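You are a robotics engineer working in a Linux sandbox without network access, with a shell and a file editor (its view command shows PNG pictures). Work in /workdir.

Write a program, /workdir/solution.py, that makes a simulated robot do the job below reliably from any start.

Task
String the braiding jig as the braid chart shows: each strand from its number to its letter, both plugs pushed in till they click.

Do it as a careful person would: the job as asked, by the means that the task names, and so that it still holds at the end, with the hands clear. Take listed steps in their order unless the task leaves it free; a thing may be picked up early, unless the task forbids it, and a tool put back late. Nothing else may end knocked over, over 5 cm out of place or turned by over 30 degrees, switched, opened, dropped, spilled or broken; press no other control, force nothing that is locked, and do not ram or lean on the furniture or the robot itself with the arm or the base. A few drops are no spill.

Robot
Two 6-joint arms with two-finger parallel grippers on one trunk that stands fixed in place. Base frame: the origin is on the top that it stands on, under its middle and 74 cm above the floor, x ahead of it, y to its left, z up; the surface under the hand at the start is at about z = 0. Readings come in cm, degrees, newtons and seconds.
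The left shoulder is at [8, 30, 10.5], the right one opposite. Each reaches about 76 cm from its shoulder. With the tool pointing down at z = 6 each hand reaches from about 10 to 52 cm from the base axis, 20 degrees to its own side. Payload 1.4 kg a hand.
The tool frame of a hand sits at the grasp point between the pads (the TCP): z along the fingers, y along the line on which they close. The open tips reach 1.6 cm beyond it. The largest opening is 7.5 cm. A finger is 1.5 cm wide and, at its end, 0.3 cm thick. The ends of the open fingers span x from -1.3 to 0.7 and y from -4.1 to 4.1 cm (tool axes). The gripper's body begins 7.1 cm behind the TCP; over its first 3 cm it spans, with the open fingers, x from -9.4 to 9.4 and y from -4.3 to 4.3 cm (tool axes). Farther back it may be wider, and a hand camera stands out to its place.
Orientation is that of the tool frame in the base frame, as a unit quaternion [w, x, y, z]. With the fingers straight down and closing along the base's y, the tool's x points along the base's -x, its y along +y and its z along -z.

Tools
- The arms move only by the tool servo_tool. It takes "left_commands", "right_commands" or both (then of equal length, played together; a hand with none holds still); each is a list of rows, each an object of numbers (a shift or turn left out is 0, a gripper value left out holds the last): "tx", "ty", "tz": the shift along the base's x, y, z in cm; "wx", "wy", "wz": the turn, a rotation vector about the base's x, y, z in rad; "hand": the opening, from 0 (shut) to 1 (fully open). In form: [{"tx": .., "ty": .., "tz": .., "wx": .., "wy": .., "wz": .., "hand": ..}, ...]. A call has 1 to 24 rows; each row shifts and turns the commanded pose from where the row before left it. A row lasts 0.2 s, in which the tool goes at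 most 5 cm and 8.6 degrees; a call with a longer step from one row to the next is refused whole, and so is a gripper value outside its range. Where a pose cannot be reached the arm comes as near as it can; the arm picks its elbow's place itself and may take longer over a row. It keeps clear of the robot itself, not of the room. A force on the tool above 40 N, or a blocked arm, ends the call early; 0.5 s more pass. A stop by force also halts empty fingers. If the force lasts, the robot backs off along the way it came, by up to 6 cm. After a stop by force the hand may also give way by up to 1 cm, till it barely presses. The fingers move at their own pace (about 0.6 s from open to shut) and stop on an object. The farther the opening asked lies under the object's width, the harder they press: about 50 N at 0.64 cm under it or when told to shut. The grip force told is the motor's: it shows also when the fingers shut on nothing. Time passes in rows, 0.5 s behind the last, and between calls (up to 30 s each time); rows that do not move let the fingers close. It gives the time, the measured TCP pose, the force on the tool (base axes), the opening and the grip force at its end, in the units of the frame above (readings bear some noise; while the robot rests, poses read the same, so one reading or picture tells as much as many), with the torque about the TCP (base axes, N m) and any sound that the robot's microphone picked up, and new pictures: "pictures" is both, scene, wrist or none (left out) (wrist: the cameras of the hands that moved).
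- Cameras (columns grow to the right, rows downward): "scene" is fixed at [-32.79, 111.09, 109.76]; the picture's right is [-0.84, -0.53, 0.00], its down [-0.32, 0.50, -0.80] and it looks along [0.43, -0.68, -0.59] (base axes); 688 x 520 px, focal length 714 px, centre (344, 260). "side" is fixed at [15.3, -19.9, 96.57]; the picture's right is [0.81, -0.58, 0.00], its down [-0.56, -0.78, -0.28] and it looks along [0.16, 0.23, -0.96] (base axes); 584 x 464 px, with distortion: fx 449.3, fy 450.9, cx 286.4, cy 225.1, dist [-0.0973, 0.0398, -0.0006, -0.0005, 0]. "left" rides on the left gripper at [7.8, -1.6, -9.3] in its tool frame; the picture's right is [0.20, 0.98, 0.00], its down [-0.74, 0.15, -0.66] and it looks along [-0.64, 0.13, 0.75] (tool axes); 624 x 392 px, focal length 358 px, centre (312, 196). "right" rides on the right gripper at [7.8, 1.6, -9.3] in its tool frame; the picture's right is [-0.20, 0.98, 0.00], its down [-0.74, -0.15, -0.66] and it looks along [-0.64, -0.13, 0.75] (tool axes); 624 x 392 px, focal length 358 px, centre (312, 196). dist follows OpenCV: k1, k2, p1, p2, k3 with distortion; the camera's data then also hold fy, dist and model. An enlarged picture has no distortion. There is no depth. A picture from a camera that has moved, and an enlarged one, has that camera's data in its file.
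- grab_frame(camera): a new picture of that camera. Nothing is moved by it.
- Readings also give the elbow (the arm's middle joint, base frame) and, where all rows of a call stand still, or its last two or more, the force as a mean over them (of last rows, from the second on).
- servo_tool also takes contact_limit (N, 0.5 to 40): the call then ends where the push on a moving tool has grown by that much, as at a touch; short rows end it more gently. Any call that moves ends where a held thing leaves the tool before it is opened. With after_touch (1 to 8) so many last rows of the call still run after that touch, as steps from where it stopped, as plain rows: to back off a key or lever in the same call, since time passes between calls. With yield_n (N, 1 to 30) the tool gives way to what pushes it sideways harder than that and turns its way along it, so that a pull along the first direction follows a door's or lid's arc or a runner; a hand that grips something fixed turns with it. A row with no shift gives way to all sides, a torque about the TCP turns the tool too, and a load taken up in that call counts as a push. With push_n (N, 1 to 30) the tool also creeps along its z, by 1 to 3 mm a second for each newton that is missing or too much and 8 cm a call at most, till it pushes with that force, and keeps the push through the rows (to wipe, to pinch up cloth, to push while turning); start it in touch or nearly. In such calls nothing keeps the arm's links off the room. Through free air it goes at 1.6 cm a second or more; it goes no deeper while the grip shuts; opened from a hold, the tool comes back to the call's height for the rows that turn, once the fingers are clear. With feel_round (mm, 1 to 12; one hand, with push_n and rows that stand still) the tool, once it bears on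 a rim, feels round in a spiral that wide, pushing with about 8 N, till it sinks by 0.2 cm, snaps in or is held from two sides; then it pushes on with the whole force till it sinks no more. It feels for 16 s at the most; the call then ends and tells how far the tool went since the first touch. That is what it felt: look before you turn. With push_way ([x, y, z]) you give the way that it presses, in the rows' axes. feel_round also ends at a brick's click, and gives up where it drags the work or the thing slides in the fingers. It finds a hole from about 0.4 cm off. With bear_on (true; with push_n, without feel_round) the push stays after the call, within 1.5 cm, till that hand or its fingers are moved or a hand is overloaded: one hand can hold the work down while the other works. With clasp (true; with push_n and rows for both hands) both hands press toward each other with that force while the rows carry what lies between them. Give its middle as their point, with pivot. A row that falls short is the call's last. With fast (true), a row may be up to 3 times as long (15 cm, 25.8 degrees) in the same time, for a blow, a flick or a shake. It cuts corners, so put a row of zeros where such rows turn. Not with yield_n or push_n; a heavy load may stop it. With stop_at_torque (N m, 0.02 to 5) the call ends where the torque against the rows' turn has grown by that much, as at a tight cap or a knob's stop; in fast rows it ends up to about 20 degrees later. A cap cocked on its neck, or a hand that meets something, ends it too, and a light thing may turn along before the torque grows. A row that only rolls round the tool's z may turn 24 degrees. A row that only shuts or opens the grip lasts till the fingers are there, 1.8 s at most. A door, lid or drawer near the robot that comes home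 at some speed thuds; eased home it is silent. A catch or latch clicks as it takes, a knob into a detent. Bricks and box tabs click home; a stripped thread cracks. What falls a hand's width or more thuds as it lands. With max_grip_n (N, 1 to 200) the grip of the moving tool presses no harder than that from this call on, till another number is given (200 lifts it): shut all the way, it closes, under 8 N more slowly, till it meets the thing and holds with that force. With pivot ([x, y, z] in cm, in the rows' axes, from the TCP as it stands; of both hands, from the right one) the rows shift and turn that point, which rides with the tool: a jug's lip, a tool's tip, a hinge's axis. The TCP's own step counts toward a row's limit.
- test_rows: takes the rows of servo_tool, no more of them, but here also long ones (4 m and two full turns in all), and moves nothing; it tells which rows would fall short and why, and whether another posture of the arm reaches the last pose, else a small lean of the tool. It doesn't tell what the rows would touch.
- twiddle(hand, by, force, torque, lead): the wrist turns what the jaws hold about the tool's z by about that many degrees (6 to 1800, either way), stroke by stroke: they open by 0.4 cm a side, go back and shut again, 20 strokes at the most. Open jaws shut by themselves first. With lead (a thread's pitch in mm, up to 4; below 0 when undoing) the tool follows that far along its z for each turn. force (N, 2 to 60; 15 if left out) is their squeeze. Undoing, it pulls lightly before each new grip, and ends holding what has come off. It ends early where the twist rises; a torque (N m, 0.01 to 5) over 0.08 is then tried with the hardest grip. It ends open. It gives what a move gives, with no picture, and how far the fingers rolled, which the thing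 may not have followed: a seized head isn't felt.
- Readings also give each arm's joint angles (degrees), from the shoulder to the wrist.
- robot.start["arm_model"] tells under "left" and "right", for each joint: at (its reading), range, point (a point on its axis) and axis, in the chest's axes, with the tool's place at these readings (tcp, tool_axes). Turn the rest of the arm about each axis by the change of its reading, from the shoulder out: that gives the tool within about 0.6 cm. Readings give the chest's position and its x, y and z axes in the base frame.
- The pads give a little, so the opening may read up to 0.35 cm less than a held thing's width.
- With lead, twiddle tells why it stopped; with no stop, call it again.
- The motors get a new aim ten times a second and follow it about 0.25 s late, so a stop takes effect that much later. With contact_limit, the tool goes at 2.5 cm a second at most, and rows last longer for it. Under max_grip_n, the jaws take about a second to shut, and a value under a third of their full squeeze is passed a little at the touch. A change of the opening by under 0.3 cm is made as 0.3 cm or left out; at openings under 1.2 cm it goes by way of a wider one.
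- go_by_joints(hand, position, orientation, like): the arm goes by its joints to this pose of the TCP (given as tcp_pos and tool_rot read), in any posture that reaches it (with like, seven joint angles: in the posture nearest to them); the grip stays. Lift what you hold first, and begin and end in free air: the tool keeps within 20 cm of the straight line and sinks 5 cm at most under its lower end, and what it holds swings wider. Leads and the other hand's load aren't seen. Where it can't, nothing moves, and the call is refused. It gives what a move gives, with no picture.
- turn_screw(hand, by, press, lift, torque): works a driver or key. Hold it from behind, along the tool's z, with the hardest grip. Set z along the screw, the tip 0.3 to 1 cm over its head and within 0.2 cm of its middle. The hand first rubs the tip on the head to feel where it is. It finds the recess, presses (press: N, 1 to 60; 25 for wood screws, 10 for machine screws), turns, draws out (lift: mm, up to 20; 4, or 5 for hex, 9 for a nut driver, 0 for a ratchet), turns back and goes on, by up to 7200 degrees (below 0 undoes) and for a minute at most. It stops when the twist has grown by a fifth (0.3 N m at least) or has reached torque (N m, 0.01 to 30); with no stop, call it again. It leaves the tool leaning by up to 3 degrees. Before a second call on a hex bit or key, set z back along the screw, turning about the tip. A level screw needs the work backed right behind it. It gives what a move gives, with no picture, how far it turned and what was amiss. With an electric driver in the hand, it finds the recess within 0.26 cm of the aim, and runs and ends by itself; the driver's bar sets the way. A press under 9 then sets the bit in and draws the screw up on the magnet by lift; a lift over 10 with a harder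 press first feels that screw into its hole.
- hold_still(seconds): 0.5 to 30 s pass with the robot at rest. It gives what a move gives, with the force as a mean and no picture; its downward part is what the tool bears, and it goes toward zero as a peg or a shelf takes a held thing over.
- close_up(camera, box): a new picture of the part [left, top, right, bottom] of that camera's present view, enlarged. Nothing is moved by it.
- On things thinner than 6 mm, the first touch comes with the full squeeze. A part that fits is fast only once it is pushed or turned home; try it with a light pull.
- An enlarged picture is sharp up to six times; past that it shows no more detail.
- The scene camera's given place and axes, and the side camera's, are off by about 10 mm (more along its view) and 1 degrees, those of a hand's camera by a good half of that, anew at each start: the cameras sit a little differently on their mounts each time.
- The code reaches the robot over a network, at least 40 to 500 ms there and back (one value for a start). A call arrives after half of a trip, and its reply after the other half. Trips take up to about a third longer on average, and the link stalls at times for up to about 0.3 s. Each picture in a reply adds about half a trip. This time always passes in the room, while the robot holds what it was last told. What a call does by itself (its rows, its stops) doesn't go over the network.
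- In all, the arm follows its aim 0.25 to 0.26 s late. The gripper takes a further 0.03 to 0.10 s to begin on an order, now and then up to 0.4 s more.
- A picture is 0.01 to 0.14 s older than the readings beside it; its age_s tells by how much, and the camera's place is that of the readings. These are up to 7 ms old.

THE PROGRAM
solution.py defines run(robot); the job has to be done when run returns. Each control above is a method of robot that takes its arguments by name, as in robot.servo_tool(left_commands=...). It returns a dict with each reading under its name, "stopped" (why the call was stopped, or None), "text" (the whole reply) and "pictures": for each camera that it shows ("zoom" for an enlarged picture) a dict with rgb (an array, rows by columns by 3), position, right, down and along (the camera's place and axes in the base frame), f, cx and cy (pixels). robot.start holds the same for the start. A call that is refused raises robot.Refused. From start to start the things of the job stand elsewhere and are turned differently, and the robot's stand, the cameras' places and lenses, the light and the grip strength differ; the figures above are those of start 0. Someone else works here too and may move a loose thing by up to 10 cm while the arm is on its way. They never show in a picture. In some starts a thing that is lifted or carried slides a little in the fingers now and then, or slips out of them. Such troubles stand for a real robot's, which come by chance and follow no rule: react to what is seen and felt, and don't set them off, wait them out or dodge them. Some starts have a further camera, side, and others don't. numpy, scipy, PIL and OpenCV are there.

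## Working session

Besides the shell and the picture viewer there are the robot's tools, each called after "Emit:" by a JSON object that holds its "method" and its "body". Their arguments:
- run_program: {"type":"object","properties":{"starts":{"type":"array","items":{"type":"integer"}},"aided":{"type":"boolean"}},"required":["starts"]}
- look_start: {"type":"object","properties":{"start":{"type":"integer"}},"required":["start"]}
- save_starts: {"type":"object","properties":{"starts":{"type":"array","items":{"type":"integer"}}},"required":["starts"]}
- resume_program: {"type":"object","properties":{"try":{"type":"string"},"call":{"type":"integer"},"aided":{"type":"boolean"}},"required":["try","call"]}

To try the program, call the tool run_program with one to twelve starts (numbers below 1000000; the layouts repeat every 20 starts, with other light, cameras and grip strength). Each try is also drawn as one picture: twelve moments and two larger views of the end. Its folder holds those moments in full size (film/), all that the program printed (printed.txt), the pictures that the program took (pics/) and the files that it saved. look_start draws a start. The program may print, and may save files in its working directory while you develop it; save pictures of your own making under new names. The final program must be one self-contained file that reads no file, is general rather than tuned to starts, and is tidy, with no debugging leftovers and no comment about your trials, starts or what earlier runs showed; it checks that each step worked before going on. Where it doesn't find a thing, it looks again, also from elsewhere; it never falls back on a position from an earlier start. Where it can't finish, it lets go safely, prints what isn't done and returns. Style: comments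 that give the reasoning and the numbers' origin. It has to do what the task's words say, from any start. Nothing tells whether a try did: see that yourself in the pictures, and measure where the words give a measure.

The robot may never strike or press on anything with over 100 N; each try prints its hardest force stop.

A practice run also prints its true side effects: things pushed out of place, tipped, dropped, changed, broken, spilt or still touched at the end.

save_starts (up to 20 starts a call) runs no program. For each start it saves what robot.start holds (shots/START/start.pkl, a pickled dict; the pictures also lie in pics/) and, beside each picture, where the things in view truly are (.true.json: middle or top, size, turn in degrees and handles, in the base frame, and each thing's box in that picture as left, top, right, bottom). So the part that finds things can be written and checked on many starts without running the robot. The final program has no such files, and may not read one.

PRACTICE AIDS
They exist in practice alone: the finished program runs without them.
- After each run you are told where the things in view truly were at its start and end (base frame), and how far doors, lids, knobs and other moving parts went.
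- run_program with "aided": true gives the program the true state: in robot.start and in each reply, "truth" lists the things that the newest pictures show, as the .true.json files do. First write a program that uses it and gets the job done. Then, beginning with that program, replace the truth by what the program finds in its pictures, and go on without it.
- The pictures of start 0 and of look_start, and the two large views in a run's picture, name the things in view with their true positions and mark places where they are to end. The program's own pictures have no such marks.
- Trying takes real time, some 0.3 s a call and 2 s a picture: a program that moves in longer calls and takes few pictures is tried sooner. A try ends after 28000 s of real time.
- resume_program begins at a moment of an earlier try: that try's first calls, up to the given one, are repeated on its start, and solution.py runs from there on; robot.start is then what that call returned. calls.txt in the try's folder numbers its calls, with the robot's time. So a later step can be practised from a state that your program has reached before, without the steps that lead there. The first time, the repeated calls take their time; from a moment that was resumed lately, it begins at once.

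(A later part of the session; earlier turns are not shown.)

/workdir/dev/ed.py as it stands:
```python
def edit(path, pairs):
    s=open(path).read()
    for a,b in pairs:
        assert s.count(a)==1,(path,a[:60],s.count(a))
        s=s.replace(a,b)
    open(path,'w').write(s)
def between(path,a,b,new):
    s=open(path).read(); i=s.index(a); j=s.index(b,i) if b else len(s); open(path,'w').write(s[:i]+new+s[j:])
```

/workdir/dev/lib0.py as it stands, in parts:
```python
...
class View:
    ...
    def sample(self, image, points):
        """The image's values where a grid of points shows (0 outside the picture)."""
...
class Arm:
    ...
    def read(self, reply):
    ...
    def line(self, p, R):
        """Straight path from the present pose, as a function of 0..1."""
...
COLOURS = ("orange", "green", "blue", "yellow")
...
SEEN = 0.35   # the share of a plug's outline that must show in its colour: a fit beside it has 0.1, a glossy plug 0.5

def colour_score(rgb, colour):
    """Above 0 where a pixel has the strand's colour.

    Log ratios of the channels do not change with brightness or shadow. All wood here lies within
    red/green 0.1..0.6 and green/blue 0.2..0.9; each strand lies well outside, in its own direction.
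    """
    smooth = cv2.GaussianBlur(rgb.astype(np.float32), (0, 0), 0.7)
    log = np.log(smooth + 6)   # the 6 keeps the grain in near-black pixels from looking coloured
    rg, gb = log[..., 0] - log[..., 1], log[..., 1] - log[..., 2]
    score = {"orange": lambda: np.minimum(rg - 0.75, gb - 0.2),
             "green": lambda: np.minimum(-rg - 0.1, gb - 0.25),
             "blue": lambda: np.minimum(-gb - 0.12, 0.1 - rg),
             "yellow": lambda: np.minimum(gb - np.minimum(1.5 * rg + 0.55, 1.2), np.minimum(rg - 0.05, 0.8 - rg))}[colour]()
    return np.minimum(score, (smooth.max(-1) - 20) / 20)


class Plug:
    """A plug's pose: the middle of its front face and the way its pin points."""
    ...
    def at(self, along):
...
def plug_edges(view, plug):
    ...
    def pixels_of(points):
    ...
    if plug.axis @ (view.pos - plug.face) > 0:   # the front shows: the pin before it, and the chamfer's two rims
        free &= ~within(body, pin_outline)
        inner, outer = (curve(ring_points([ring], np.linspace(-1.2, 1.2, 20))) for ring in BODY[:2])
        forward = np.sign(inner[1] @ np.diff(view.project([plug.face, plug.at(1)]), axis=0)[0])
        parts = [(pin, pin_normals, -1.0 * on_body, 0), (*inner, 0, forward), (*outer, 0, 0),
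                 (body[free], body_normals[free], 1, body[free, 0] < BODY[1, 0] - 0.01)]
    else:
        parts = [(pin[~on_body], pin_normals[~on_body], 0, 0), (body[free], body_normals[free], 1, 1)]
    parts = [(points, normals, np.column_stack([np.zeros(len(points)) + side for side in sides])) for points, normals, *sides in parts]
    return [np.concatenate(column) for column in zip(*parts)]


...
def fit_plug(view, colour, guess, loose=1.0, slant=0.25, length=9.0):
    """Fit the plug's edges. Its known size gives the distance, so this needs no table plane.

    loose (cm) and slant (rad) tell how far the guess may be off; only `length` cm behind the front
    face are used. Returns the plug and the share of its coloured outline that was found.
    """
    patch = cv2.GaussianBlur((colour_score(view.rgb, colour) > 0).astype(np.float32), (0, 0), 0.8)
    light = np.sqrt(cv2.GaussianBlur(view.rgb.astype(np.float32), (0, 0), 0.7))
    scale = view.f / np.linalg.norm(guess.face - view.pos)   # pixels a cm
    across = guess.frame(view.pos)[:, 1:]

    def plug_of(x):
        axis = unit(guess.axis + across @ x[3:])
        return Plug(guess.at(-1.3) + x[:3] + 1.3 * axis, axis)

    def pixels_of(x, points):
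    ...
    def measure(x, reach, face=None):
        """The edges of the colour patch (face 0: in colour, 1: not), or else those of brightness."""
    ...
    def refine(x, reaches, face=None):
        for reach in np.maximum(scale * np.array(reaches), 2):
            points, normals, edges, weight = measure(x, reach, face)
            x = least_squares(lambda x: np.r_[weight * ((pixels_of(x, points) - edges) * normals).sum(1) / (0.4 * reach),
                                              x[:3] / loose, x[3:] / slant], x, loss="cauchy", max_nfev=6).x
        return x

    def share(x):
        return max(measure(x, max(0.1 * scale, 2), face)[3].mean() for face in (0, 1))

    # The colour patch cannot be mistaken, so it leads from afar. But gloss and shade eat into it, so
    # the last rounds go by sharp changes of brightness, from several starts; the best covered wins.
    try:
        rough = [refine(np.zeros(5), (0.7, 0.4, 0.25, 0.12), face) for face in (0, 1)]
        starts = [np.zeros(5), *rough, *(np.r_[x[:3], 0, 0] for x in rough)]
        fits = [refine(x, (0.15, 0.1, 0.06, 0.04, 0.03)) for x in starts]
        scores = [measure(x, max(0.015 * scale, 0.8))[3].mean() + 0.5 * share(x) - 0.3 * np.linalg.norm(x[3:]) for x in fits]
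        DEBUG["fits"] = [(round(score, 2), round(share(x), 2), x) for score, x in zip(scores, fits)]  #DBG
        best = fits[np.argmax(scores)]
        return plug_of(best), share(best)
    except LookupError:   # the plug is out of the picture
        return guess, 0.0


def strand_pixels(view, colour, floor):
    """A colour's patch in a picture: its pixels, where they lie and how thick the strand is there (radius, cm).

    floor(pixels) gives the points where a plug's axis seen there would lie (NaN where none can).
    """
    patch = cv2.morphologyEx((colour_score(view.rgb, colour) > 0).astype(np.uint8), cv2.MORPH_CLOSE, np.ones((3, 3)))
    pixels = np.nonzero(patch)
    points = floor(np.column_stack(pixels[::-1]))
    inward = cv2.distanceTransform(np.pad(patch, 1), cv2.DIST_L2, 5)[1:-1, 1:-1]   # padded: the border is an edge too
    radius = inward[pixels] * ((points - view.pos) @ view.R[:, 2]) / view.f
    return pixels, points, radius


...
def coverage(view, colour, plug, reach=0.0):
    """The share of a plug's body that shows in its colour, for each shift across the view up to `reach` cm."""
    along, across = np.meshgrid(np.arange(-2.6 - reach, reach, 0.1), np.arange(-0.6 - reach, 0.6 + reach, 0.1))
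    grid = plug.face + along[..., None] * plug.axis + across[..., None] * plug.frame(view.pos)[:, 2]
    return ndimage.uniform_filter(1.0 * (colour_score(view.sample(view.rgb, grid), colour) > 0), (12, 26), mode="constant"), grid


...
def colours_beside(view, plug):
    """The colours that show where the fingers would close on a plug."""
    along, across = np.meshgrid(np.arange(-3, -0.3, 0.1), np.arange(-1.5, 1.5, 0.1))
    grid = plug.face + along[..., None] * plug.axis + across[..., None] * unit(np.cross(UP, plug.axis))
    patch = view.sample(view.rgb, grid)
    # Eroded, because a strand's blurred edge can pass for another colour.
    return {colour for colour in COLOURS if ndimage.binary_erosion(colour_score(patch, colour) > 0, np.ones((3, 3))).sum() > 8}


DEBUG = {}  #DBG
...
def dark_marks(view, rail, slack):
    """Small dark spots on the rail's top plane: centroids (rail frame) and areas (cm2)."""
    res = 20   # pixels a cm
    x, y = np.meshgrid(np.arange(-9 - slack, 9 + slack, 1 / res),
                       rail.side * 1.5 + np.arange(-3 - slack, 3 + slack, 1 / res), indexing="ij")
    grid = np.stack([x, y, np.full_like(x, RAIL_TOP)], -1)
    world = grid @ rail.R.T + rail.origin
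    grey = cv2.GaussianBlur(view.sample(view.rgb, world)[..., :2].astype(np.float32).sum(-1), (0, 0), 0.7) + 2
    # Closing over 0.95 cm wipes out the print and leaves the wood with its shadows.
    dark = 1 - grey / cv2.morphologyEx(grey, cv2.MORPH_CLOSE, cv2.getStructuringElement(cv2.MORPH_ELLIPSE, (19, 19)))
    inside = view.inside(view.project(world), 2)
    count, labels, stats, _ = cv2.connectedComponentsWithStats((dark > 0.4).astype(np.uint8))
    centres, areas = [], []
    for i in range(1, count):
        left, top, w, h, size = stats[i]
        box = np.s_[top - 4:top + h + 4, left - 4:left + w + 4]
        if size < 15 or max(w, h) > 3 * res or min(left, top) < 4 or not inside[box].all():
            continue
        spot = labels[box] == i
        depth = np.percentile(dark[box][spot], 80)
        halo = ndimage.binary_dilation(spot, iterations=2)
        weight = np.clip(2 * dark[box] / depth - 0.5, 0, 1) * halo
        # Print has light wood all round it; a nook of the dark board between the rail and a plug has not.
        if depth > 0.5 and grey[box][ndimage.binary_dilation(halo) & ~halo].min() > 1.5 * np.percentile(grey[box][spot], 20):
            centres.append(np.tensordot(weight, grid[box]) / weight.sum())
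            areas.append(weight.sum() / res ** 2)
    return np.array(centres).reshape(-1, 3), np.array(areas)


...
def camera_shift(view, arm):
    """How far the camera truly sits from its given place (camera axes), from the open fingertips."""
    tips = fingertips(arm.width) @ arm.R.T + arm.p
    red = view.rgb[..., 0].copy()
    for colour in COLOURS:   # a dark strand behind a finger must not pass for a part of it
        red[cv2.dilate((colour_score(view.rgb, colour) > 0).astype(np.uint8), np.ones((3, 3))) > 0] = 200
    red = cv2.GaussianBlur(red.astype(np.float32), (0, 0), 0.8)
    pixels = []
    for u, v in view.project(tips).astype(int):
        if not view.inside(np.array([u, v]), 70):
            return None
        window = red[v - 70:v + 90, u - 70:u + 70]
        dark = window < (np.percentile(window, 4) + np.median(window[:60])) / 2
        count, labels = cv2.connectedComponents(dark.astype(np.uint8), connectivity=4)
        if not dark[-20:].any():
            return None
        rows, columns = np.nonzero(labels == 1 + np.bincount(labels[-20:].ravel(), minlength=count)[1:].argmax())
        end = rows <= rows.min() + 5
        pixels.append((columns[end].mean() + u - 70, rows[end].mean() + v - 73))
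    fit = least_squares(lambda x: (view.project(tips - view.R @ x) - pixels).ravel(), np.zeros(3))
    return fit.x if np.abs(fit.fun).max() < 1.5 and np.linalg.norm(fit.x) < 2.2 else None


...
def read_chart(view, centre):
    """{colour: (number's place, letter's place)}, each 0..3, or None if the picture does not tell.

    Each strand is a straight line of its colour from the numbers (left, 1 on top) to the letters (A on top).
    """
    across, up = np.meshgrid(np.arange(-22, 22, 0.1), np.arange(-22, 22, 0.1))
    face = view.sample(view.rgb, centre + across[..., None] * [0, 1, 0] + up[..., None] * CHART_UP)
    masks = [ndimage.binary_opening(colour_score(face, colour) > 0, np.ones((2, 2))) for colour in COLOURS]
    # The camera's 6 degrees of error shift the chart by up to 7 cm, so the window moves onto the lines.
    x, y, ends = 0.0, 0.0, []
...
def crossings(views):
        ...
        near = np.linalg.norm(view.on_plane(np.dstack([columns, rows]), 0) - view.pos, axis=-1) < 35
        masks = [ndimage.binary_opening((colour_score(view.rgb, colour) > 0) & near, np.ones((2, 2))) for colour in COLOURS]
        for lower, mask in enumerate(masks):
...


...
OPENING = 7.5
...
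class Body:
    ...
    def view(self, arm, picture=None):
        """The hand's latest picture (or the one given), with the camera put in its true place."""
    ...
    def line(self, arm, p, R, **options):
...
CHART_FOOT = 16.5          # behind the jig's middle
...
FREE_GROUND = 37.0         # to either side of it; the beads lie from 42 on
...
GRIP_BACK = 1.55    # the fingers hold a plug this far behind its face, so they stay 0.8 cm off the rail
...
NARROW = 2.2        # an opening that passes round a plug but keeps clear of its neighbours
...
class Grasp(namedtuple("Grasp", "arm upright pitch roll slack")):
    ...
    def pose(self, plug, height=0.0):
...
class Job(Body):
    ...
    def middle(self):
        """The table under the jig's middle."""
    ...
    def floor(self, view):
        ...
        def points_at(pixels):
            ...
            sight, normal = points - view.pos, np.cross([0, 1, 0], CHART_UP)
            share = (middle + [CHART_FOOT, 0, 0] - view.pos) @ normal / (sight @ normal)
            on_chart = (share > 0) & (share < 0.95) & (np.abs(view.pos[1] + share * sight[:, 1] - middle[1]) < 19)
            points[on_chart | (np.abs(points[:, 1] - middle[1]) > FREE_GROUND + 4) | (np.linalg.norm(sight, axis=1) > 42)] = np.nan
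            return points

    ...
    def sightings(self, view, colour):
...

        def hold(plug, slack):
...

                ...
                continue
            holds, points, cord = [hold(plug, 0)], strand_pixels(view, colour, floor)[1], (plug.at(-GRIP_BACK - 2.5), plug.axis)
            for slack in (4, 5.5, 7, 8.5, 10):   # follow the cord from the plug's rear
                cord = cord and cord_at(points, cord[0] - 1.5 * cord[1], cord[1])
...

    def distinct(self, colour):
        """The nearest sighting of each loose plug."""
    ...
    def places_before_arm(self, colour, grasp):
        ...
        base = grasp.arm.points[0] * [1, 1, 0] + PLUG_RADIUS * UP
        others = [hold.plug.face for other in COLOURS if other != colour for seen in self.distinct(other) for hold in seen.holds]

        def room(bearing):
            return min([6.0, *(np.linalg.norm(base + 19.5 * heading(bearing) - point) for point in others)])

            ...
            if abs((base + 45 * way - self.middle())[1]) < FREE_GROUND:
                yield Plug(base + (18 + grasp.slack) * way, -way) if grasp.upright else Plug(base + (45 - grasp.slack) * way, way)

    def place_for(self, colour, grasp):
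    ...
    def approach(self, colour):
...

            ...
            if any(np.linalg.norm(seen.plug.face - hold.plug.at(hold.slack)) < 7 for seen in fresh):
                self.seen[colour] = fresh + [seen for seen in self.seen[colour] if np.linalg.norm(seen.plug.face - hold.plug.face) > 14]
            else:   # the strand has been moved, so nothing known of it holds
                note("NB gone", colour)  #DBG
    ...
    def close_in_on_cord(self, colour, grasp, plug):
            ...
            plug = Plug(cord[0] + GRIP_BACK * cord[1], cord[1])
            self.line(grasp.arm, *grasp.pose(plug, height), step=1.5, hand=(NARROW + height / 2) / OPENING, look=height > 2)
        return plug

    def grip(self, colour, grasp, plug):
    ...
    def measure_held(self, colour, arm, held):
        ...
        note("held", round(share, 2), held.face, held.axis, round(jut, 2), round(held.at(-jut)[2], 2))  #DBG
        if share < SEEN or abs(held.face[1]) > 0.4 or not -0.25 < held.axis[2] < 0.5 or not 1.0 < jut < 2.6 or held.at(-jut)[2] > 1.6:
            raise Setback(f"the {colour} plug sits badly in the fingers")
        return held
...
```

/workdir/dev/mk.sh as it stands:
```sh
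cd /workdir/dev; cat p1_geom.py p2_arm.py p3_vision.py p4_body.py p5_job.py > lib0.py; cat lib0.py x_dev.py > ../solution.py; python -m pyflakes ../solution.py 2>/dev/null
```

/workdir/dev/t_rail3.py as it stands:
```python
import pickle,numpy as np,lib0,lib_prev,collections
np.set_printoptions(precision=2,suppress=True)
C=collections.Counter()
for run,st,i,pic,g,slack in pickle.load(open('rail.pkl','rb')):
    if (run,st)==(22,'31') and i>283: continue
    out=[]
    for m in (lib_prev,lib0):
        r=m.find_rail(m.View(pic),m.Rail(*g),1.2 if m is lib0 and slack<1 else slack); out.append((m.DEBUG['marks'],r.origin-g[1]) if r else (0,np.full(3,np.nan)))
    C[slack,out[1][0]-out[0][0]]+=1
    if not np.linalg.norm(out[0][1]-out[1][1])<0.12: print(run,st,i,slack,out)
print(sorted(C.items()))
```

```bash
cd /workdir/dev; cat > e19.py <<'EOF'
from ed import *
edit('p3_vision.py',[
('''    score = {"orange": lambda: np.minimum(rg - 0.75, gb - 0.2),
             "green": lambda: np.minimum(-rg - 0.1, gb - 0.25),
             "blue": lambda: np.minimum(-gb - 0.12, 0.1 - rg),
             "yellow": lambda: np.minimum(gb - np.minimum(1.5 * rg + 0.55, 1.2), np.minimum(rg - 0.05, 0.8 - rg))}[colour]()
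    return np.minimum(score, (smooth.max(-1) - 20) / 20)
''','''    margins = {"orange": lambda: [rg - 0.75, gb - 0.2],
               "green": lambda: [-rg - 0.1, gb - 0.25],
               "blue": lambda: [-gb - 0.12, 0.1 - rg],
               "yellow": lambda: [gb - np.minimum(1.5 * rg + 0.55, 1.2), rg - 0.05, 0.8 - rg]}[colour]()
    return np.min([*margins, smooth.max(-1) - 20], axis=0) > 0
'''),
('def colour_score(rgb, colour):\n    """Above 0 where a pixel has the strand\'s colour.','def colour_mask(rgb, colour):\n    """The pixels that have a strand\'s colour.'),
('''    parts = [(points, normals, np.column_stack([np.zeros(len(points)) + side for side in sides])) for points, normals, *sides in parts]
''','''    parts = [(points, normals, np.column_stack([np.zeros(len(points)) + side for side in sides]))
             for points, normals, *sides in parts]
'''),
('''            x = least_squares(lambda x: np.r_[weight * ((pixels_of(x, points) - edges) * normals).sum(1) / (0.4 * reach),
                                              x[:3] / loose, x[3:] / slant], x, loss="cauchy", max_nfev=6).x
''','''            gain = weight / (0.4 * reach)
            x = least_squares(lambda x: np.r_[gain * ((pixels_of(x, points) - edges) * normals).sum(1),
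                                              x[:3] / loose, x[3:] / slant], x, loss="cauchy", max_nfev=6).x
'''),
('''        scores = [measure(x, max(0.015 * scale, 0.8))[3].mean() + 0.5 * share(x) - 0.3 * np.linalg.norm(x[3:]) for x in fits]
''','''        scores = [measure(x, max(0.015 * scale, 0.8))[3].mean() + 0.5 * share(x) - 0.3 * np.linalg.norm(x[3:])
                  for x in fits]
'''),
('''    return ndimage.uniform_filter(1.0 * (colour_score(view.sample(view.rgb, grid), colour) > 0), (12, 26), mode="constant"), grid
''','''    mask = colour_mask(view.sample(view.rgb, grid), colour)
    return ndimage.uniform_filter(1.0 * mask, (12, 26), mode="constant"), grid   # the body's size in mm
'''),
('''    return {colour for colour in COLOURS if ndimage.binary_erosion(colour_score(patch, colour) > 0, np.ones((3, 3))).sum() > 8}
''','''    return {colour for colour in COLOURS
            if ndimage.binary_erosion(colour_mask(patch, colour), np.ones((3, 3))).sum() > 8}
'''),
('''        # Print has light wood all round it; a nook of the dark board between the rail and a plug has not.
        if depth > 0.5 and grey[box][ndimage.binary_dilation(halo) & ~halo].min() > 1.5 * np.percentile(grey[box][spot], 20):
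''','''        # Print has light wood all round it; a nook of the dark board between the rail and a plug has not.
        around = grey[box][ndimage.binary_dilation(halo) & ~halo]
        if depth > 0.5 and around.min() > 1.5 * np.percentile(grey[box][spot], 20):
'''),
('(colour_score(view.rgb, colour) > 0).astype(np.float32)','colour_mask(view.rgb, colour).astype(np.float32)'),
('cv2.morphologyEx((colour_score(view.rgb, colour) > 0).astype(np.uint8)','cv2.morphologyEx(colour_mask(view.rgb, colour).astype(np.uint8)'),
('cv2.dilate((colour_score(view.rgb, colour) > 0).astype(np.uint8)','cv2.dilate(colour_mask(view.rgb, colour).astype(np.uint8)'),
('colour_score(face, colour) > 0','colour_mask(face, colour)'),
('(colour_score(view.rgb, colour) > 0) & near','colour_mask(view.rgb, colour) & near'),
('the last rounds go by sharp changes of brightness, from several starts; the best covered wins.','the last rounds go by sharp changes of brightness, from several seeds; the best covered wins.'),
('starts = [np.zeros(5), *rough','seeds = [np.zeros(5), *rough'),('for x in starts]','for x in seeds]'),
])
edit('p5_job.py',[
('''            share = (middle + [CHART_FOOT, 0, 0] - view.pos) @ normal / (sight @ normal)
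''','''            share = (middle + [CHART_FOOT, 0, 0] - view.pos) @ normal / (sight @ normal)   # of the way, at the chart
'''),
('''            points[on_chart | (np.abs(points[:, 1] - middle[1]) > FREE_GROUND + 4) | (np.linalg.norm(sight, axis=1) > 42)] = np.nan
''','''            aside = np.abs(points[:, 1] - middle[1]) > FREE_GROUND + 4
            points[on_chart | aside | (np.linalg.norm(sight, axis=1) > 42)] = np.nan
'''),
('''            holds, points, cord = [hold(plug, 0)], strand_pixels(view, colour, floor)[1], (plug.at(-GRIP_BACK - 2.5), plug.axis)
''','''            points = strand_pixels(view, colour, floor)[1]
            holds, cord = [hold(plug, 0)], (plug.at(-GRIP_BACK - 2.5), plug.axis)
'''),
('''        others = [hold.plug.face for other in COLOURS if other != colour for seen in self.distinct(other) for hold in seen.holds]
''','''        others = [hold.plug.face for other in COLOURS if other != colour
                  for seen in self.distinct(other) for hold in seen.holds]
'''),
('''                yield Plug(base + (18 + grasp.slack) * way, -way) if grasp.upright else Plug(base + (45 - grasp.slack) * way, way)
''','''                yield (Plug(base + (18 + grasp.slack) * way, -way) if grasp.upright
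                       else Plug(base + (45 - grasp.slack) * way, way))
'''),
('''                self.seen[colour] = fresh + [seen for seen in self.seen[colour] if np.linalg.norm(seen.plug.face - hold.plug.face) > 14]
''','''                self.seen[colour] = fresh + [seen for seen in self.seen[colour]   # only the other end is kept
                                             if np.linalg.norm(seen.plug.face - hold.plug.face) > 14]
'''),
('''            self.line(grasp.arm, *grasp.pose(plug, height), step=1.5, hand=(NARROW + height / 2) / OPENING, look=height > 2)
''','''            self.line(grasp.arm, *grasp.pose(plug, height), step=1.5, hand=(NARROW + height / 2) / OPENING,
                      look=height > 2)
'''),
('''        if share < SEEN or abs(held.face[1]) > 0.4 or not -0.25 < held.axis[2] < 0.5 or not 1.0 < jut < 2.6 or held.at(-jut)[2] > 1.6:
''','''        # It has to lie between the fingers, about square to them, and jut out beyond their 0.7 cm.
        between = abs(held.face[1]) < 0.4 and held.at(-jut)[2] < 1.6
        if not (share >= SEEN and between and -0.25 < held.axis[2] < 0.5 and 1.0 < jut < 2.6):
'''),
])
EOF
python e19.py; sh mk.sh; grep -n colour_score lib0.py; cat > mkfinal.sh <<'EOF'
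cd /workdir/dev; sh mk.sh; grep -v '#DBG' lib0.py | python -c "
import sys,re
s=sys.stdin.read(); s=re.sub(r'\n{4,}','\n\n\n',s); sys.stdout.write(s.rstrip()+'\n')" > final.py; python -m pyflakes final.py; python -m pycodestyle --max-line-length=120 final.py 2>/dev/null | head
EOF
sh mkfinal.sh; awk 'length>120' final.py; grep -n -i 'start\|trial\|run \|debug\|note(' final.py; python - <<'EOF'
import ast,re
s=open('/workdir/dev/final.py').read(); t=ast.parse(s)
names=[n.name for n in ast.walk(t) if isinstance(n,(ast.FunctionDef,ast.ClassDef))]+[x.id for n in t.body if isinstance(n,ast.Assign) for tt in n.targets for x in ast.walk(tt) if isinstance(x,ast.Name)]
print([n for n in names if len(re.findall(r'\b'+n+r'\b',s))<2])
EOF
python t_rail3.py | tail -1; python t_chart3.py | grep -c GOOD
```

```text
101:    def __init__(self, start, name):
104:        model = start["arm_model"][name]
105:        chest, axes = np.array(start["chest position"]), np.array(start["chest axes"]).T
114:        self.read(start)
156:        # Seed: the start posture, swung towards the target and rolled to its view.
680:        self.arms = [Arm(robot.start, "left"), Arm(robot.start, "right")]
683:        self.keep_pictures(robot.start)
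1301:        way, start, R = self.rails[arm].inward, arm.in_room(held), arm.R
1302:        J = arm.jacobian(arm.q, start.face - arm.p)
1312:            if clicked or travel < 0 and (arm.in_room(held).face - start.face) @ way < 0.8 * travel:
[]
[((0.8, 0), 203), ((0.8, 1), 4), ((0.8, 3), 1), ((0.8, 5), 1), ((1.8, 0), 249), ((1.8, 3), 4), ((1.8, 4), 1), ((4, 0), 52)]
31
python3.13: No module named pyflakes
Traceback (most recent call last):
  File "/workdir/dev/t_chart3.py", line 7, in <module>
    N=open(d+'/notes.txt').read().split('\n')
      ~~~~^^^^^^^^^^^^^^^^
FileNotFoundError: [Errno 2] No such file or directory: '/workdir/runs/023_start39/notes.txt'
```

```bash
cd /workdir/dev; cat mk.sh mkfinal.sh; wc -l p*.py; cat st.py
```

```text
cd /workdir/dev; cat p1_geom.py p2_arm.py p3_vision.py p4_body.py p5_job.py > lib0.py; cat lib0.py x_dev.py > ../solution.py; python -m pyflakes ../solution.py 2>/dev/null
cd /workdir/dev; sh mk.sh; grep -v '#DBG' lib0.py | python -c "
import sys,re
s=sys.stdin.read(); s=re.sub(r'\n{4,}','\n\n\n',s); sys.stdout.write(s.rstrip()+'\n')" > final.py; python -m pyflakes final.py; python -m pycodestyle --max-line-length=120 final.py 2>/dev/null | head
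   88 p1_geom.py
  137 p2_arm.py
  439 p3_vision.py
  133 p4_body.py
  666 p5_job.py
   10 pv.py
 1473 total
# st.py RUN [width] [max lines] : digest of notes
import sys,glob,re
W=int(sys.argv[2]) if len(sys.argv)>2 else 150; M=int(sys.argv[3]) if len(sys.argv)>3 else 10
for d in sorted(glob.glob(f'/workdir/runs/{int(sys.argv[1]):03d}_start*')):
    N=open(d+'/notes.txt').read().split('\n'); print('##',d.split('/')[-1],open(d+'/printed.txt').read().strip().split('\n')[-1][:150])
    F=[re.search(r'push (\S+)',l)[1] for l in N if l.endswith(' snap') and 'push' in l]; print('   snaps at',' '.join(F))
    out=[];seen=set()
    for l in N:
        if 'stops so far' in l or 'hardest press' in l: continue
        if any(w in l for w in ('SETBACK','>>','push -1 ','chart None','order','NB ')):
            key=re.sub(r'[-\d\. ]+','',l)[:60]
            if key not in seen or 'SETBACK' in l: out.append(l[:W])
            seen.add(key)
    for l in out[:M]: print('  ',l)
    if len(out)>M: print('   ...',len(out)-M,'more')
```

```bash
cd /workdir/dev; sh mkfinal.sh; wc final.py; sed -n 1,420p final.py
```

```text
 1436  9644 74648 final.py
"""String the braiding jig as its chart shows.

The hands' cameras find the jig by the marks on its rails, read the chart and find the four strands.
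The left hand serves the number rail and the right hand the letter rail. A hand takes a plug from
above, lets the strand's free end down before the jig, aims by its own camera and pushes till the
plug clicks; then the other hand does the same with the free end. A plug that lies awkwardly is first
laid elsewhere, by itself or by its cord. At the end each hand looks along its rail.

The arms and cameras are off by up to 6 degrees. So whatever has to be exact is measured by the camera
of the hand that does the work, from close by and in the same posture. Lengths are in cm.
"""
import itertools
from collections import namedtuple
from contextlib import suppress

import cv2
import numpy as np
from scipy import ndimage
from scipy.optimize import least_squares
from scipy.spatial.transform import Rotation

UP = np.array([0.0, 0.0, 1.0])


# ---------------------------------------------------------------- geometry

def rot(v):
    """Rotation matrix of a rotation vector (rad)."""
    return cv2.Rodrigues(np.asarray(v, float))[0]


def rotvec(R):
    return Rotation.from_matrix(R).as_rotvec()


def unit(v):
    return v / np.linalg.norm(v)


def heading(deg):
    """Level unit vector at that angle from the base's x."""
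    return np.array([np.cos(np.radians(deg)), np.sin(np.radians(deg)), 0.0])


def azimuth(v):
    return np.degrees(np.arctan2(v[1], v[0]))


def tool(view, pitch=0.0, roll=0.0):
    """Tool orientation, fingers about down, its camera looking towards azimuth `view`.

    pitch > 0 swings the fingertips the way the camera looks, roll > 0 to the left of that.
    A plug is held along the tool's x, so roll only turns it about its own axis.
    """
    view, pitch, roll = np.radians([view, pitch, roll])
    return rot([0, 0, view]) @ rot([roll, 0, 0]) @ rot([0, -pitch, 0]) @ np.diag([-1.0, 1.0, -1.0])


class View:
    """A picture with its pinhole camera; R holds the right, down and along axes as columns."""

    def __init__(self, pic):
        self.rgb = pic["rgb"]
        self.pos = np.array(pic["position"], float)
        self.R = Rotation.from_matrix(np.column_stack([pic["right"], pic["down"], pic["along"]])).as_matrix()
        self.f = pic["f"]
        self.centre = np.array([pic["cx"], pic["cy"]]) - 0.5   # array indices name a pixel's middle

    def project(self, points):
        p = (np.asarray(points) - self.pos) @ self.R
        return self.centre + self.f * p[..., :2] / np.maximum(p[..., 2:], 1e-3)

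    def rays(self, pixels):
        d = (np.asarray(pixels, float) - self.centre) / self.f
        return np.concatenate([d, np.ones_like(d[..., :1])], -1) @ self.R.T

    def on_plane(self, pixels, z):
        d = self.rays(pixels)
        return self.pos + d * ((z - self.pos[2]) / np.minimum(d[..., 2:], -1e-3))

    def inside(self, pixels, border=0):
        return np.all((pixels >= border) & (pixels <= np.array(self.rgb.shape[1::-1]) - 1 - border), -1)

    def sample(self, image, points):
        """The image's values where a grid of points shows (0 outside the picture)."""
        p = self.project(points).astype(np.float32)
        return cv2.remap(image, p[..., 0], p[..., 1], cv2.INTER_LINEAR)


# ---------------------------------------------------------------- the arms

# Both from the readings of slow moves and pushes: how far friction keeps each joint behind its
# command, and how stiffly the motors hold it (N m a rad).
JOINT_LAG = np.radians([0.3, 0.8, 0.55, 0.5, 0.45, 0.5])
JOINT_STIFFNESS = np.array([80.0, 80.0, 80.0, 10.0, 10.0, 10.0])


class Arm:
    """One arm: its kinematics and its latest readings."""

    def __init__(self, start, name):
        self.name = name
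        self.side = 1 if name == "left" else -1
        model = start["arm_model"][name]
        chest, axes = np.array(start["chest position"]), np.array(start["chest axes"]).T
        self.real = [i for i, (lo, hi) in enumerate(model["range"]) if hi > lo]   # one entry is a dummy
        self.home = np.radians(model["at"])[self.real]
        self.limits = np.radians(model["range"])[self.real]
        self.points = np.array(model["point"])[self.real] @ axes.T + chest
        self.axes = np.array([unit(axes @ model["axis"][i]) for i in self.real])
        self.tcp = axes @ model["tcp"] + chest
        self.tool_axes = Rotation.from_matrix(axes @ np.array(model["tool_axes"]).T).as_matrix()
        self.lead = np.zeros(6)   # by how much the command runs ahead of each joint
        self.read(start)

    def read(self, reply):
        if self.name + "_tcp_pos" in reply:
            w, x, y, z = reply[self.name + "_tool_rot"]
            self.p = np.array(reply[self.name + "_tcp_pos"], float)
            self.R = Rotation.from_quat([x, y, z, w]).as_matrix()
            self.q = np.radians(reply[self.name + "_joint angles"])[self.real]
            self.width = reply[self.name + "_gripper_width"]

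    def in_hand(self, plug):
        return plug.moved(self.R.T, -self.R.T @ self.p)

    def in_room(self, plug):
        return plug.moved(self.R, self.p)

    def mirrored(self, x, y, z, view, pitch, roll):
        """A pose written for the left arm, as it is for this one."""
        return np.array([x, self.side * y, z], float), tool(self.side * view, pitch, self.side * roll)

    def forward(self, q):
        """TCP, tool orientation, and each joint's point and axis at the angles q."""
        R, t, points, axes = np.eye(3), np.zeros(3), [], []
        for point, axis, turn in zip(self.points, self.axes, q - self.home):
            points.append(R @ point + t)
            axes.append(R @ axis)
            step = rot(axis * turn)
            t = t + R @ (point - step @ point)
            R = R @ step
        return R @ self.tcp + t, R @ self.tool_axes, np.array(points), np.array(axes)

    def jacobian(self, q, offset=np.zeros(3)):
        """Shift (cm) of the TCP plus offset, and turn of the tool, for a rad of each joint."""
        p, _, points, axes = self.forward(q)
        return np.vstack([np.cross(axes, p + offset - points).T, axes.T])

    def margin(self, q):
        """The least distance of a joint from its limit (degrees)."""
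        return np.degrees(np.minimum(q - self.limits[:, 0], self.limits[:, 1] - q).min())

    def solve(self, p, R):
        """Joint angles for a pose and their margin (below 0: out of reach)."""
        # Seed: the start posture, swung towards the target and rolled to its view.
        q = self.home.copy()
        bearing = azimuth(p - self.points[0])
        q[0] = np.radians(bearing) * np.sign(self.axes[0][2])
        q[5] = np.radians((azimuth(np.cross(R[:, 1], UP)) - bearing + 180) % 360 - 180) * np.sign(self.axes[5][2])
        for _ in range(30):
            p0, R0, points, axes = self.forward(q)
            error = np.r_[p - p0, 20 * cv2.Rodrigues(R @ R0.T)[0].ravel()]   # 20 cm: about the hand's length
            if np.abs(error).max() < 0.02:
                return q, self.margin(q)
            J = np.vstack([np.cross(axes, p0 - points).T, 20 * axes.T])
            step = np.linalg.solve(J.T @ J + np.eye(6), J.T @ error)
            q = q + step * min(1.0, 0.5 / np.abs(step).max())
        return q, -90.0

    def leaning(self, p, R):
        """R, leant outward as little as needed to reach p: high up or far out the wrist cannot point down."""
        across = np.cross(unit((p - self.points[0]) * [1, 1, 0]), UP)
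        choices = [rot(across * np.radians(lean)) @ R for lean in range(0, 80, 5)]
        return next((choice for choice in choices if self.solve(p, choice)[1] > 4), R)

    def take_up(self, path):
        """The row that takes up the joints' lag for a path, so that the tool ends where the path does."""
        (p0, R0), (p1, R1) = path(0.9), path(1.0)
        J = self.jacobian(self.solve(p1, R1)[0])
        turns = np.linalg.solve(J, 10 * np.r_[p1 - p0, rotvec(R1 @ R0.T)])
        lead = np.where(np.abs(turns) > 0.002, JOINT_LAG * np.sign(turns), self.lead)
        change = J @ lead - self.jacobian(self.q) @ self.lead
        self.lead = lead
        return row(change[:3], change[3:])

    def line(self, p, R):
        """Straight path from the present pose, as a function of 0..1."""
        p0, R0, turn = self.p, self.R, rotvec(R @ self.R.T)
        return lambda s: (p0 + s * (p - p0), rot(s * turn) @ R0)

    def joint_path(self, q0, q1):
        return lambda s: self.forward(q0 + s * (q1 - q0))[:2]

    def swing(self, p, R):
        """Path that is straight in the joints, so it stays inside their limits all the way."""
        path = self.joint_path(self.q, self.solve(p, R)[0])
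        slip = self.p - path(0)[0]   # the model and the readings differ by a few mm
        return lambda s: (path(s)[0] + (1 - s) * slip, path(s)[1])


def wind_up(J, force):
    """How far each joint's command must lie beyond the joint for that force (N) at the Jacobian's point."""
    return J[:3].T @ force / 100 / JOINT_STIFFNESS


def row(shift=(0, 0, 0), turn=(0, 0, 0), **more):
    return dict(zip(("tx", "ty", "tz", "wx", "wy", "wz"), map(float, [*shift, *turn])), **more)


def rows_through(poses):
    return [row(p1 - p0, rotvec(R1 @ R0.T)) for (p0, R0), (p1, R1) in zip(poses, poses[1:])]


def rows_along(path, count):
    return rows_through([path(s) for s in np.linspace(0, 1, count + 1)])


def rows_needed(path, step):
    """Rows for a path at `step` cm a row; a row's turn stays under the servo's 8.6 degrees."""
    rows = np.array([list(r.values()) for r in rows_along(path, 12)])
    shift, turn = np.linalg.norm(rows[:, :3], axis=1).max(), np.linalg.norm(rows[:, 3:], axis=1).max()
    return max(1, int(np.ceil(12 * max(shift / step, turn / min(0.135, 0.07 * step)))))


# ---------------------------------------------------------------- colours and plugs

COLOURS = ("orange", "green", "blue", "yellow")

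# A plug's body and pin as rings (place along the axis from the front face, radius), cm, measured
# in enlarged pictures.
BODY = np.array([(0.0, 0.54), (-0.11, 0.64), (-2.6, 0.64), (-3.3, 0.3)])
PIN = np.array([(0.0, 0.27), (0.7, 0.27), (0.9, 0.15)])
PLUG_RADIUS = 0.65
PIN_LENGTH = 0.9
SEEN = 0.35   # the share of a plug's outline that must show in its colour: a fit beside it has 0.1, a glossy plug 0.5


def colour_mask(rgb, colour):
    """The pixels that have a strand's colour.

    Log ratios of the channels do not change with brightness or shadow. All wood here lies within
    red/green 0.1..0.6 and green/blue 0.2..0.9; each strand lies well outside, in its own direction.
    """
    smooth = cv2.GaussianBlur(rgb.astype(np.float32), (0, 0), 0.7)
    log = np.log(smooth + 6)   # the 6 keeps the grain in near-black pixels from looking coloured
    rg, gb = log[..., 0] - log[..., 1], log[..., 1] - log[..., 2]
    margins = {"orange": lambda: [rg - 0.75, gb - 0.2],
               "green": lambda: [-rg - 0.1, gb - 0.25],
               "blue": lambda: [-gb - 0.12, 0.1 - rg],
               "yellow": lambda: [gb - np.minimum(1.5 * rg + 0.55, 1.2), rg - 0.05, 0.8 - rg]}[colour]()
    return np.min([*margins, smooth.max(-1) - 20], axis=0) > 0


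class Plug:
    """A plug's pose: the middle of its front face and the way its pin points."""

    def __init__(self, face, axis):
        self.face, self.axis = np.asarray(face, float), unit(np.asarray(axis, float))

    def at(self, along):
        return self.face + along * self.axis

    def moved(self, R, t):
        return Plug(R @ self.face + t, R @ self.axis)

    def frame(self, eye):
        """Columns: the axis, the way across it towards the eye, and the third."""
        side = unit(np.cross(self.axis, eye - self.face))
        return np.column_stack([self.axis, np.cross(side, self.axis), side])


def ring_points(rings, angles):
    return np.array([(s, r * np.cos(a), r * np.sin(a)) for s, r in rings for a in angles])


def plug_edges(view, plug):
    """Where the plug shows edges: points (its own frame), their normals in the picture, and on which
    side its colour lies (1 against the normal, -1 along it, 0 both or neither). The sides come in two
    columns: with the front face in colour, and with it dark or mirroring the table."""
    frame = plug.frame(view.pos)

    def pixels_of(points):
        return view.project(plug.face + points @ frame.T)

    def curve(corners):
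        """Points every 0.08 cm along a line through the corners."""
        along = np.r_[0, np.cumsum(np.linalg.norm(np.diff(corners, axis=0), axis=1))]
        points = np.column_stack([np.interp(np.arange(0, along[-1], 0.08), along, c) for c in corners.T])
        tangent = np.gradient(pixels_of(points), axis=0)
        return points, tangent[:, ::-1] * [1, -1] / (np.linalg.norm(tangent, axis=1, keepdims=True) + 1e-9)

    def silhouette(rings):
        points = ring_points(rings, np.linspace(0, 2 * np.pi, 48, endpoint=False))
        corners = points[cv2.convexHull(pixels_of(points).astype(np.float32), returnPoints=False)[:, 0]]
        return *curve(np.vstack([corners, corners[:1]])), pixels_of(corners).astype(np.float32)

    def within(points, polygon):
        return np.array([cv2.pointPolygonTest(polygon, tuple(p), False) > 0 for p in pixels_of(points)])

    body, body_normals, body_outline = silhouette(BODY)
    pin, pin_normals, pin_outline = silhouette(PIN)
    on_body, free = within(pin, body_outline), body[:, 0] > BODY[-1, 0] + 0.05   # the cord leaves the last ring
    if plug.axis @ (view.pos - plug.face) > 0:   # the front shows: the pin before it, and the chamfer's two rims
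        free &= ~within(body, pin_outline)
        inner, outer = (curve(ring_points([ring], np.linspace(-1.2, 1.2, 20))) for ring in BODY[:2])
        forward = np.sign(inner[1] @ np.diff(view.project([plug.face, plug.at(1)]), axis=0)[0])
        parts = [(pin, pin_normals, -1.0 * on_body, 0), (*inner, 0, forward), (*outer, 0, 0),
                 (body[free], body_normals[free], 1, body[free, 0] < BODY[1, 0] - 0.01)]
    else:
        parts = [(pin[~on_body], pin_normals[~on_body], 0, 0), (body[free], body_normals[free], 1, 1)]
    parts = [(points, normals, np.column_stack([np.zeros(len(points)) + side for side in sides]))
             for points, normals, *sides in parts]
    return [np.concatenate(column) for column in zip(*parts)]


def edge_offsets(image, pixels, normals, reach, sides=None):
    """How far (px) along each normal the image's clearest edge within reach lies, and its contrast."""
    steps = np.arange(-np.ceil(reach) - 1, np.ceil(reach) + 1.1, 0.5)
    grid = (pixels[:, None] + steps[:, None] * normals[:, None]).astype(np.float32)
    profile = cv2.remap(image, grid[..., 0], grid[..., 1], cv2.INTER_LINEAR, borderMode=cv2.BORDER_REPLICATE)
    change, steps = profile[:, :-4] - profile[:, 4:], steps[2:-2]
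    contrast = np.linalg.norm(change, axis=-1) if sides is None else np.maximum(change * sides[:, None], 0)
    best = (contrast * np.exp(-(steps / reach) ** 2)).argmax(1)
    peak = contrast[np.arange(len(best)), best]
    weight = np.maximum(contrast - 0.6 * peak[:, None], 0) * (np.abs(steps - steps[best][:, None]) < 2.1) + 1e-9
    return weight @ steps / weight.sum(1), peak


def fit_plug(view, colour, guess, loose=1.0, slant=0.25, length=9.0):
    """Fit the plug's edges. Its known size gives the distance, so this needs no table plane.

    loose (cm) and slant (rad) tell how far the guess may be off; only `length` cm behind the front
    face are used. Returns the plug and the share of its coloured outline that was found.
    """
    patch = cv2.GaussianBlur(colour_mask(view.rgb, colour).astype(np.float32), (0, 0), 0.8)
    light = np.sqrt(cv2.GaussianBlur(view.rgb.astype(np.float32), (0, 0), 0.7))
    scale = view.f / np.linalg.norm(guess.face - view.pos)   # pixels a cm
    across = guess.frame(view.pos)[:, 1:]

    def plug_of(x):
        axis = unit(guess.axis + across @ x[3:])
        return Plug(guess.at(-1.3) + x[:3] + 1.3 * axis, axis)

    def pixels_of(x, points):
        plug = plug_of(x)
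        return view.project(plug.face + points @ plug.frame(view.pos).T)

    def measure(x, reach, face=None):
        """The edges of the colour patch (face 0: in colour, 1: not), or else those of brightness."""
        points, normals, sides = plug_edges(view, plug_of(x))
        pixels = pixels_of(x, points)
        use = (points[:, 0] > -length) & view.inside(pixels, 3) & (face is None or sides[:, face] != 0)
        if use.sum() < 15:
            raise LookupError
        offsets, contrast = edge_offsets(light if face is None else patch, pixels[use], normals[use],
                                         reach, None if face is None else sides[use, face])
        return points[use], normals[use], pixels[use] + offsets[:, None] * normals[use], np.minimum(contrast / 0.4, 1)

    def refine(x, reaches, face=None):
        for reach in np.maximum(scale * np.array(reaches), 2):
            points, normals, edges, weight = measure(x, reach, face)
            gain = weight / (0.4 * reach)
            x = least_squares(lambda x: np.r_[gain * ((pixels_of(x, points) - edges) * normals).sum(1),
                                              x[:3] / loose, x[3:] / slant], x, loss="cauchy", max_nfev=6).x
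        return x

    def share(x):
        return max(measure(x, max(0.1 * scale, 2), face)[3].mean() for face in (0, 1))

    # The colour patch cannot be mistaken, so it leads from afar. But gloss and shade eat into it, so
    # the last rounds go by sharp changes of brightness, from several seeds; the best covered wins.
    try:
        rough = [refine(np.zeros(5), (0.7, 0.4, 0.25, 0.12), face) for face in (0, 1)]
        seeds = [np.zeros(5), *rough, *(np.r_[x[:3], 0, 0] for x in rough)]
        fits = [refine(x, (0.15, 0.1, 0.06, 0.04, 0.03)) for x in seeds]
        scores = [measure(x, max(0.015 * scale, 0.8))[3].mean() + 0.5 * share(x) - 0.3 * np.linalg.norm(x[3:])
                  for x in fits]
        best = fits[np.argmax(scores)]
        return plug_of(best), share(best)
    except LookupError:   # the plug is out of the picture
        return guess, 0.0


def strand_pixels(view, colour, floor):
    """A colour's patch in a picture: its pixels, where they lie and how thick the strand is there (radius, cm).

    floor(pixels) gives the points where a plug's axis seen there would lie (NaN where none can).
    """
    patch = cv2.morphologyEx(colour_mask(view.rgb, colour).astype(np.uint8), cv2.MORPH_CLOSE, np.ones((3, 3)))
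    pixels = np.nonzero(patch)
    points = floor(np.column_stack(pixels[::-1]))
    inward = cv2.distanceTransform(np.pad(patch, 1), cv2.DIST_L2, 5)[1:-1, 1:-1]   # padded: the border is an edge too
    radius = inward[pixels] * ((points - view.pos) @ view.R[:, 2]) / view.f
    return pixels, points, radius


def find_plugs(view, colour, floor):
    """The plugs of a colour in a picture."""
    pixels, points, radius = strand_pixels(view, colour, floor)
    thick = np.zeros(view.rgb.shape[:2], np.uint8)
    thick[pixels] = radius > 0.42   # between the cord's 0.22 and the plug's 0.65
    count, labels = cv2.connectedComponents(cv2.dilate(thick, np.ones((3, 3))))
    found = []
    for i in range(1, count):
        core = points[(labels[pixels] == i) & (radius > 0.42)]
        if len(core) < 12:
            continue
        middle = core.mean(0)
        # The cord tells the plug's line and its rear end: it leaves the body straight.
        offsets = (points - middle) * [1, 1, 0]
        distance = np.linalg.norm(offsets, axis=1)
        near = offsets[(distance > 2.6) & (distance < 4.2)]
        line = np.linalg.svd(offsets[distance < 2.4], full_matrices=False)[2][0]
        cord = [np.sum(near @ way > 0.85 * np.linalg.norm(near, axis=1)) for way in (line, -line)]
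        axis = -line if cord[0] > cord[1] else line
        if max(cord) >= 5 and view.inside(view.project([middle - 3 * axis, middle + 2.2 * axis])).all():
            plug, share = fit_plug(view, colour, Plug(middle + 1.35 * axis, axis), loose=0.5, slant=0.15)
            # From afar its size tells the distance only within a tenth; what it lies on tells it better.
            lying = floor(view.project([plug.at(-1.35)]))[0]
python3.13: No module named pyflakes
```

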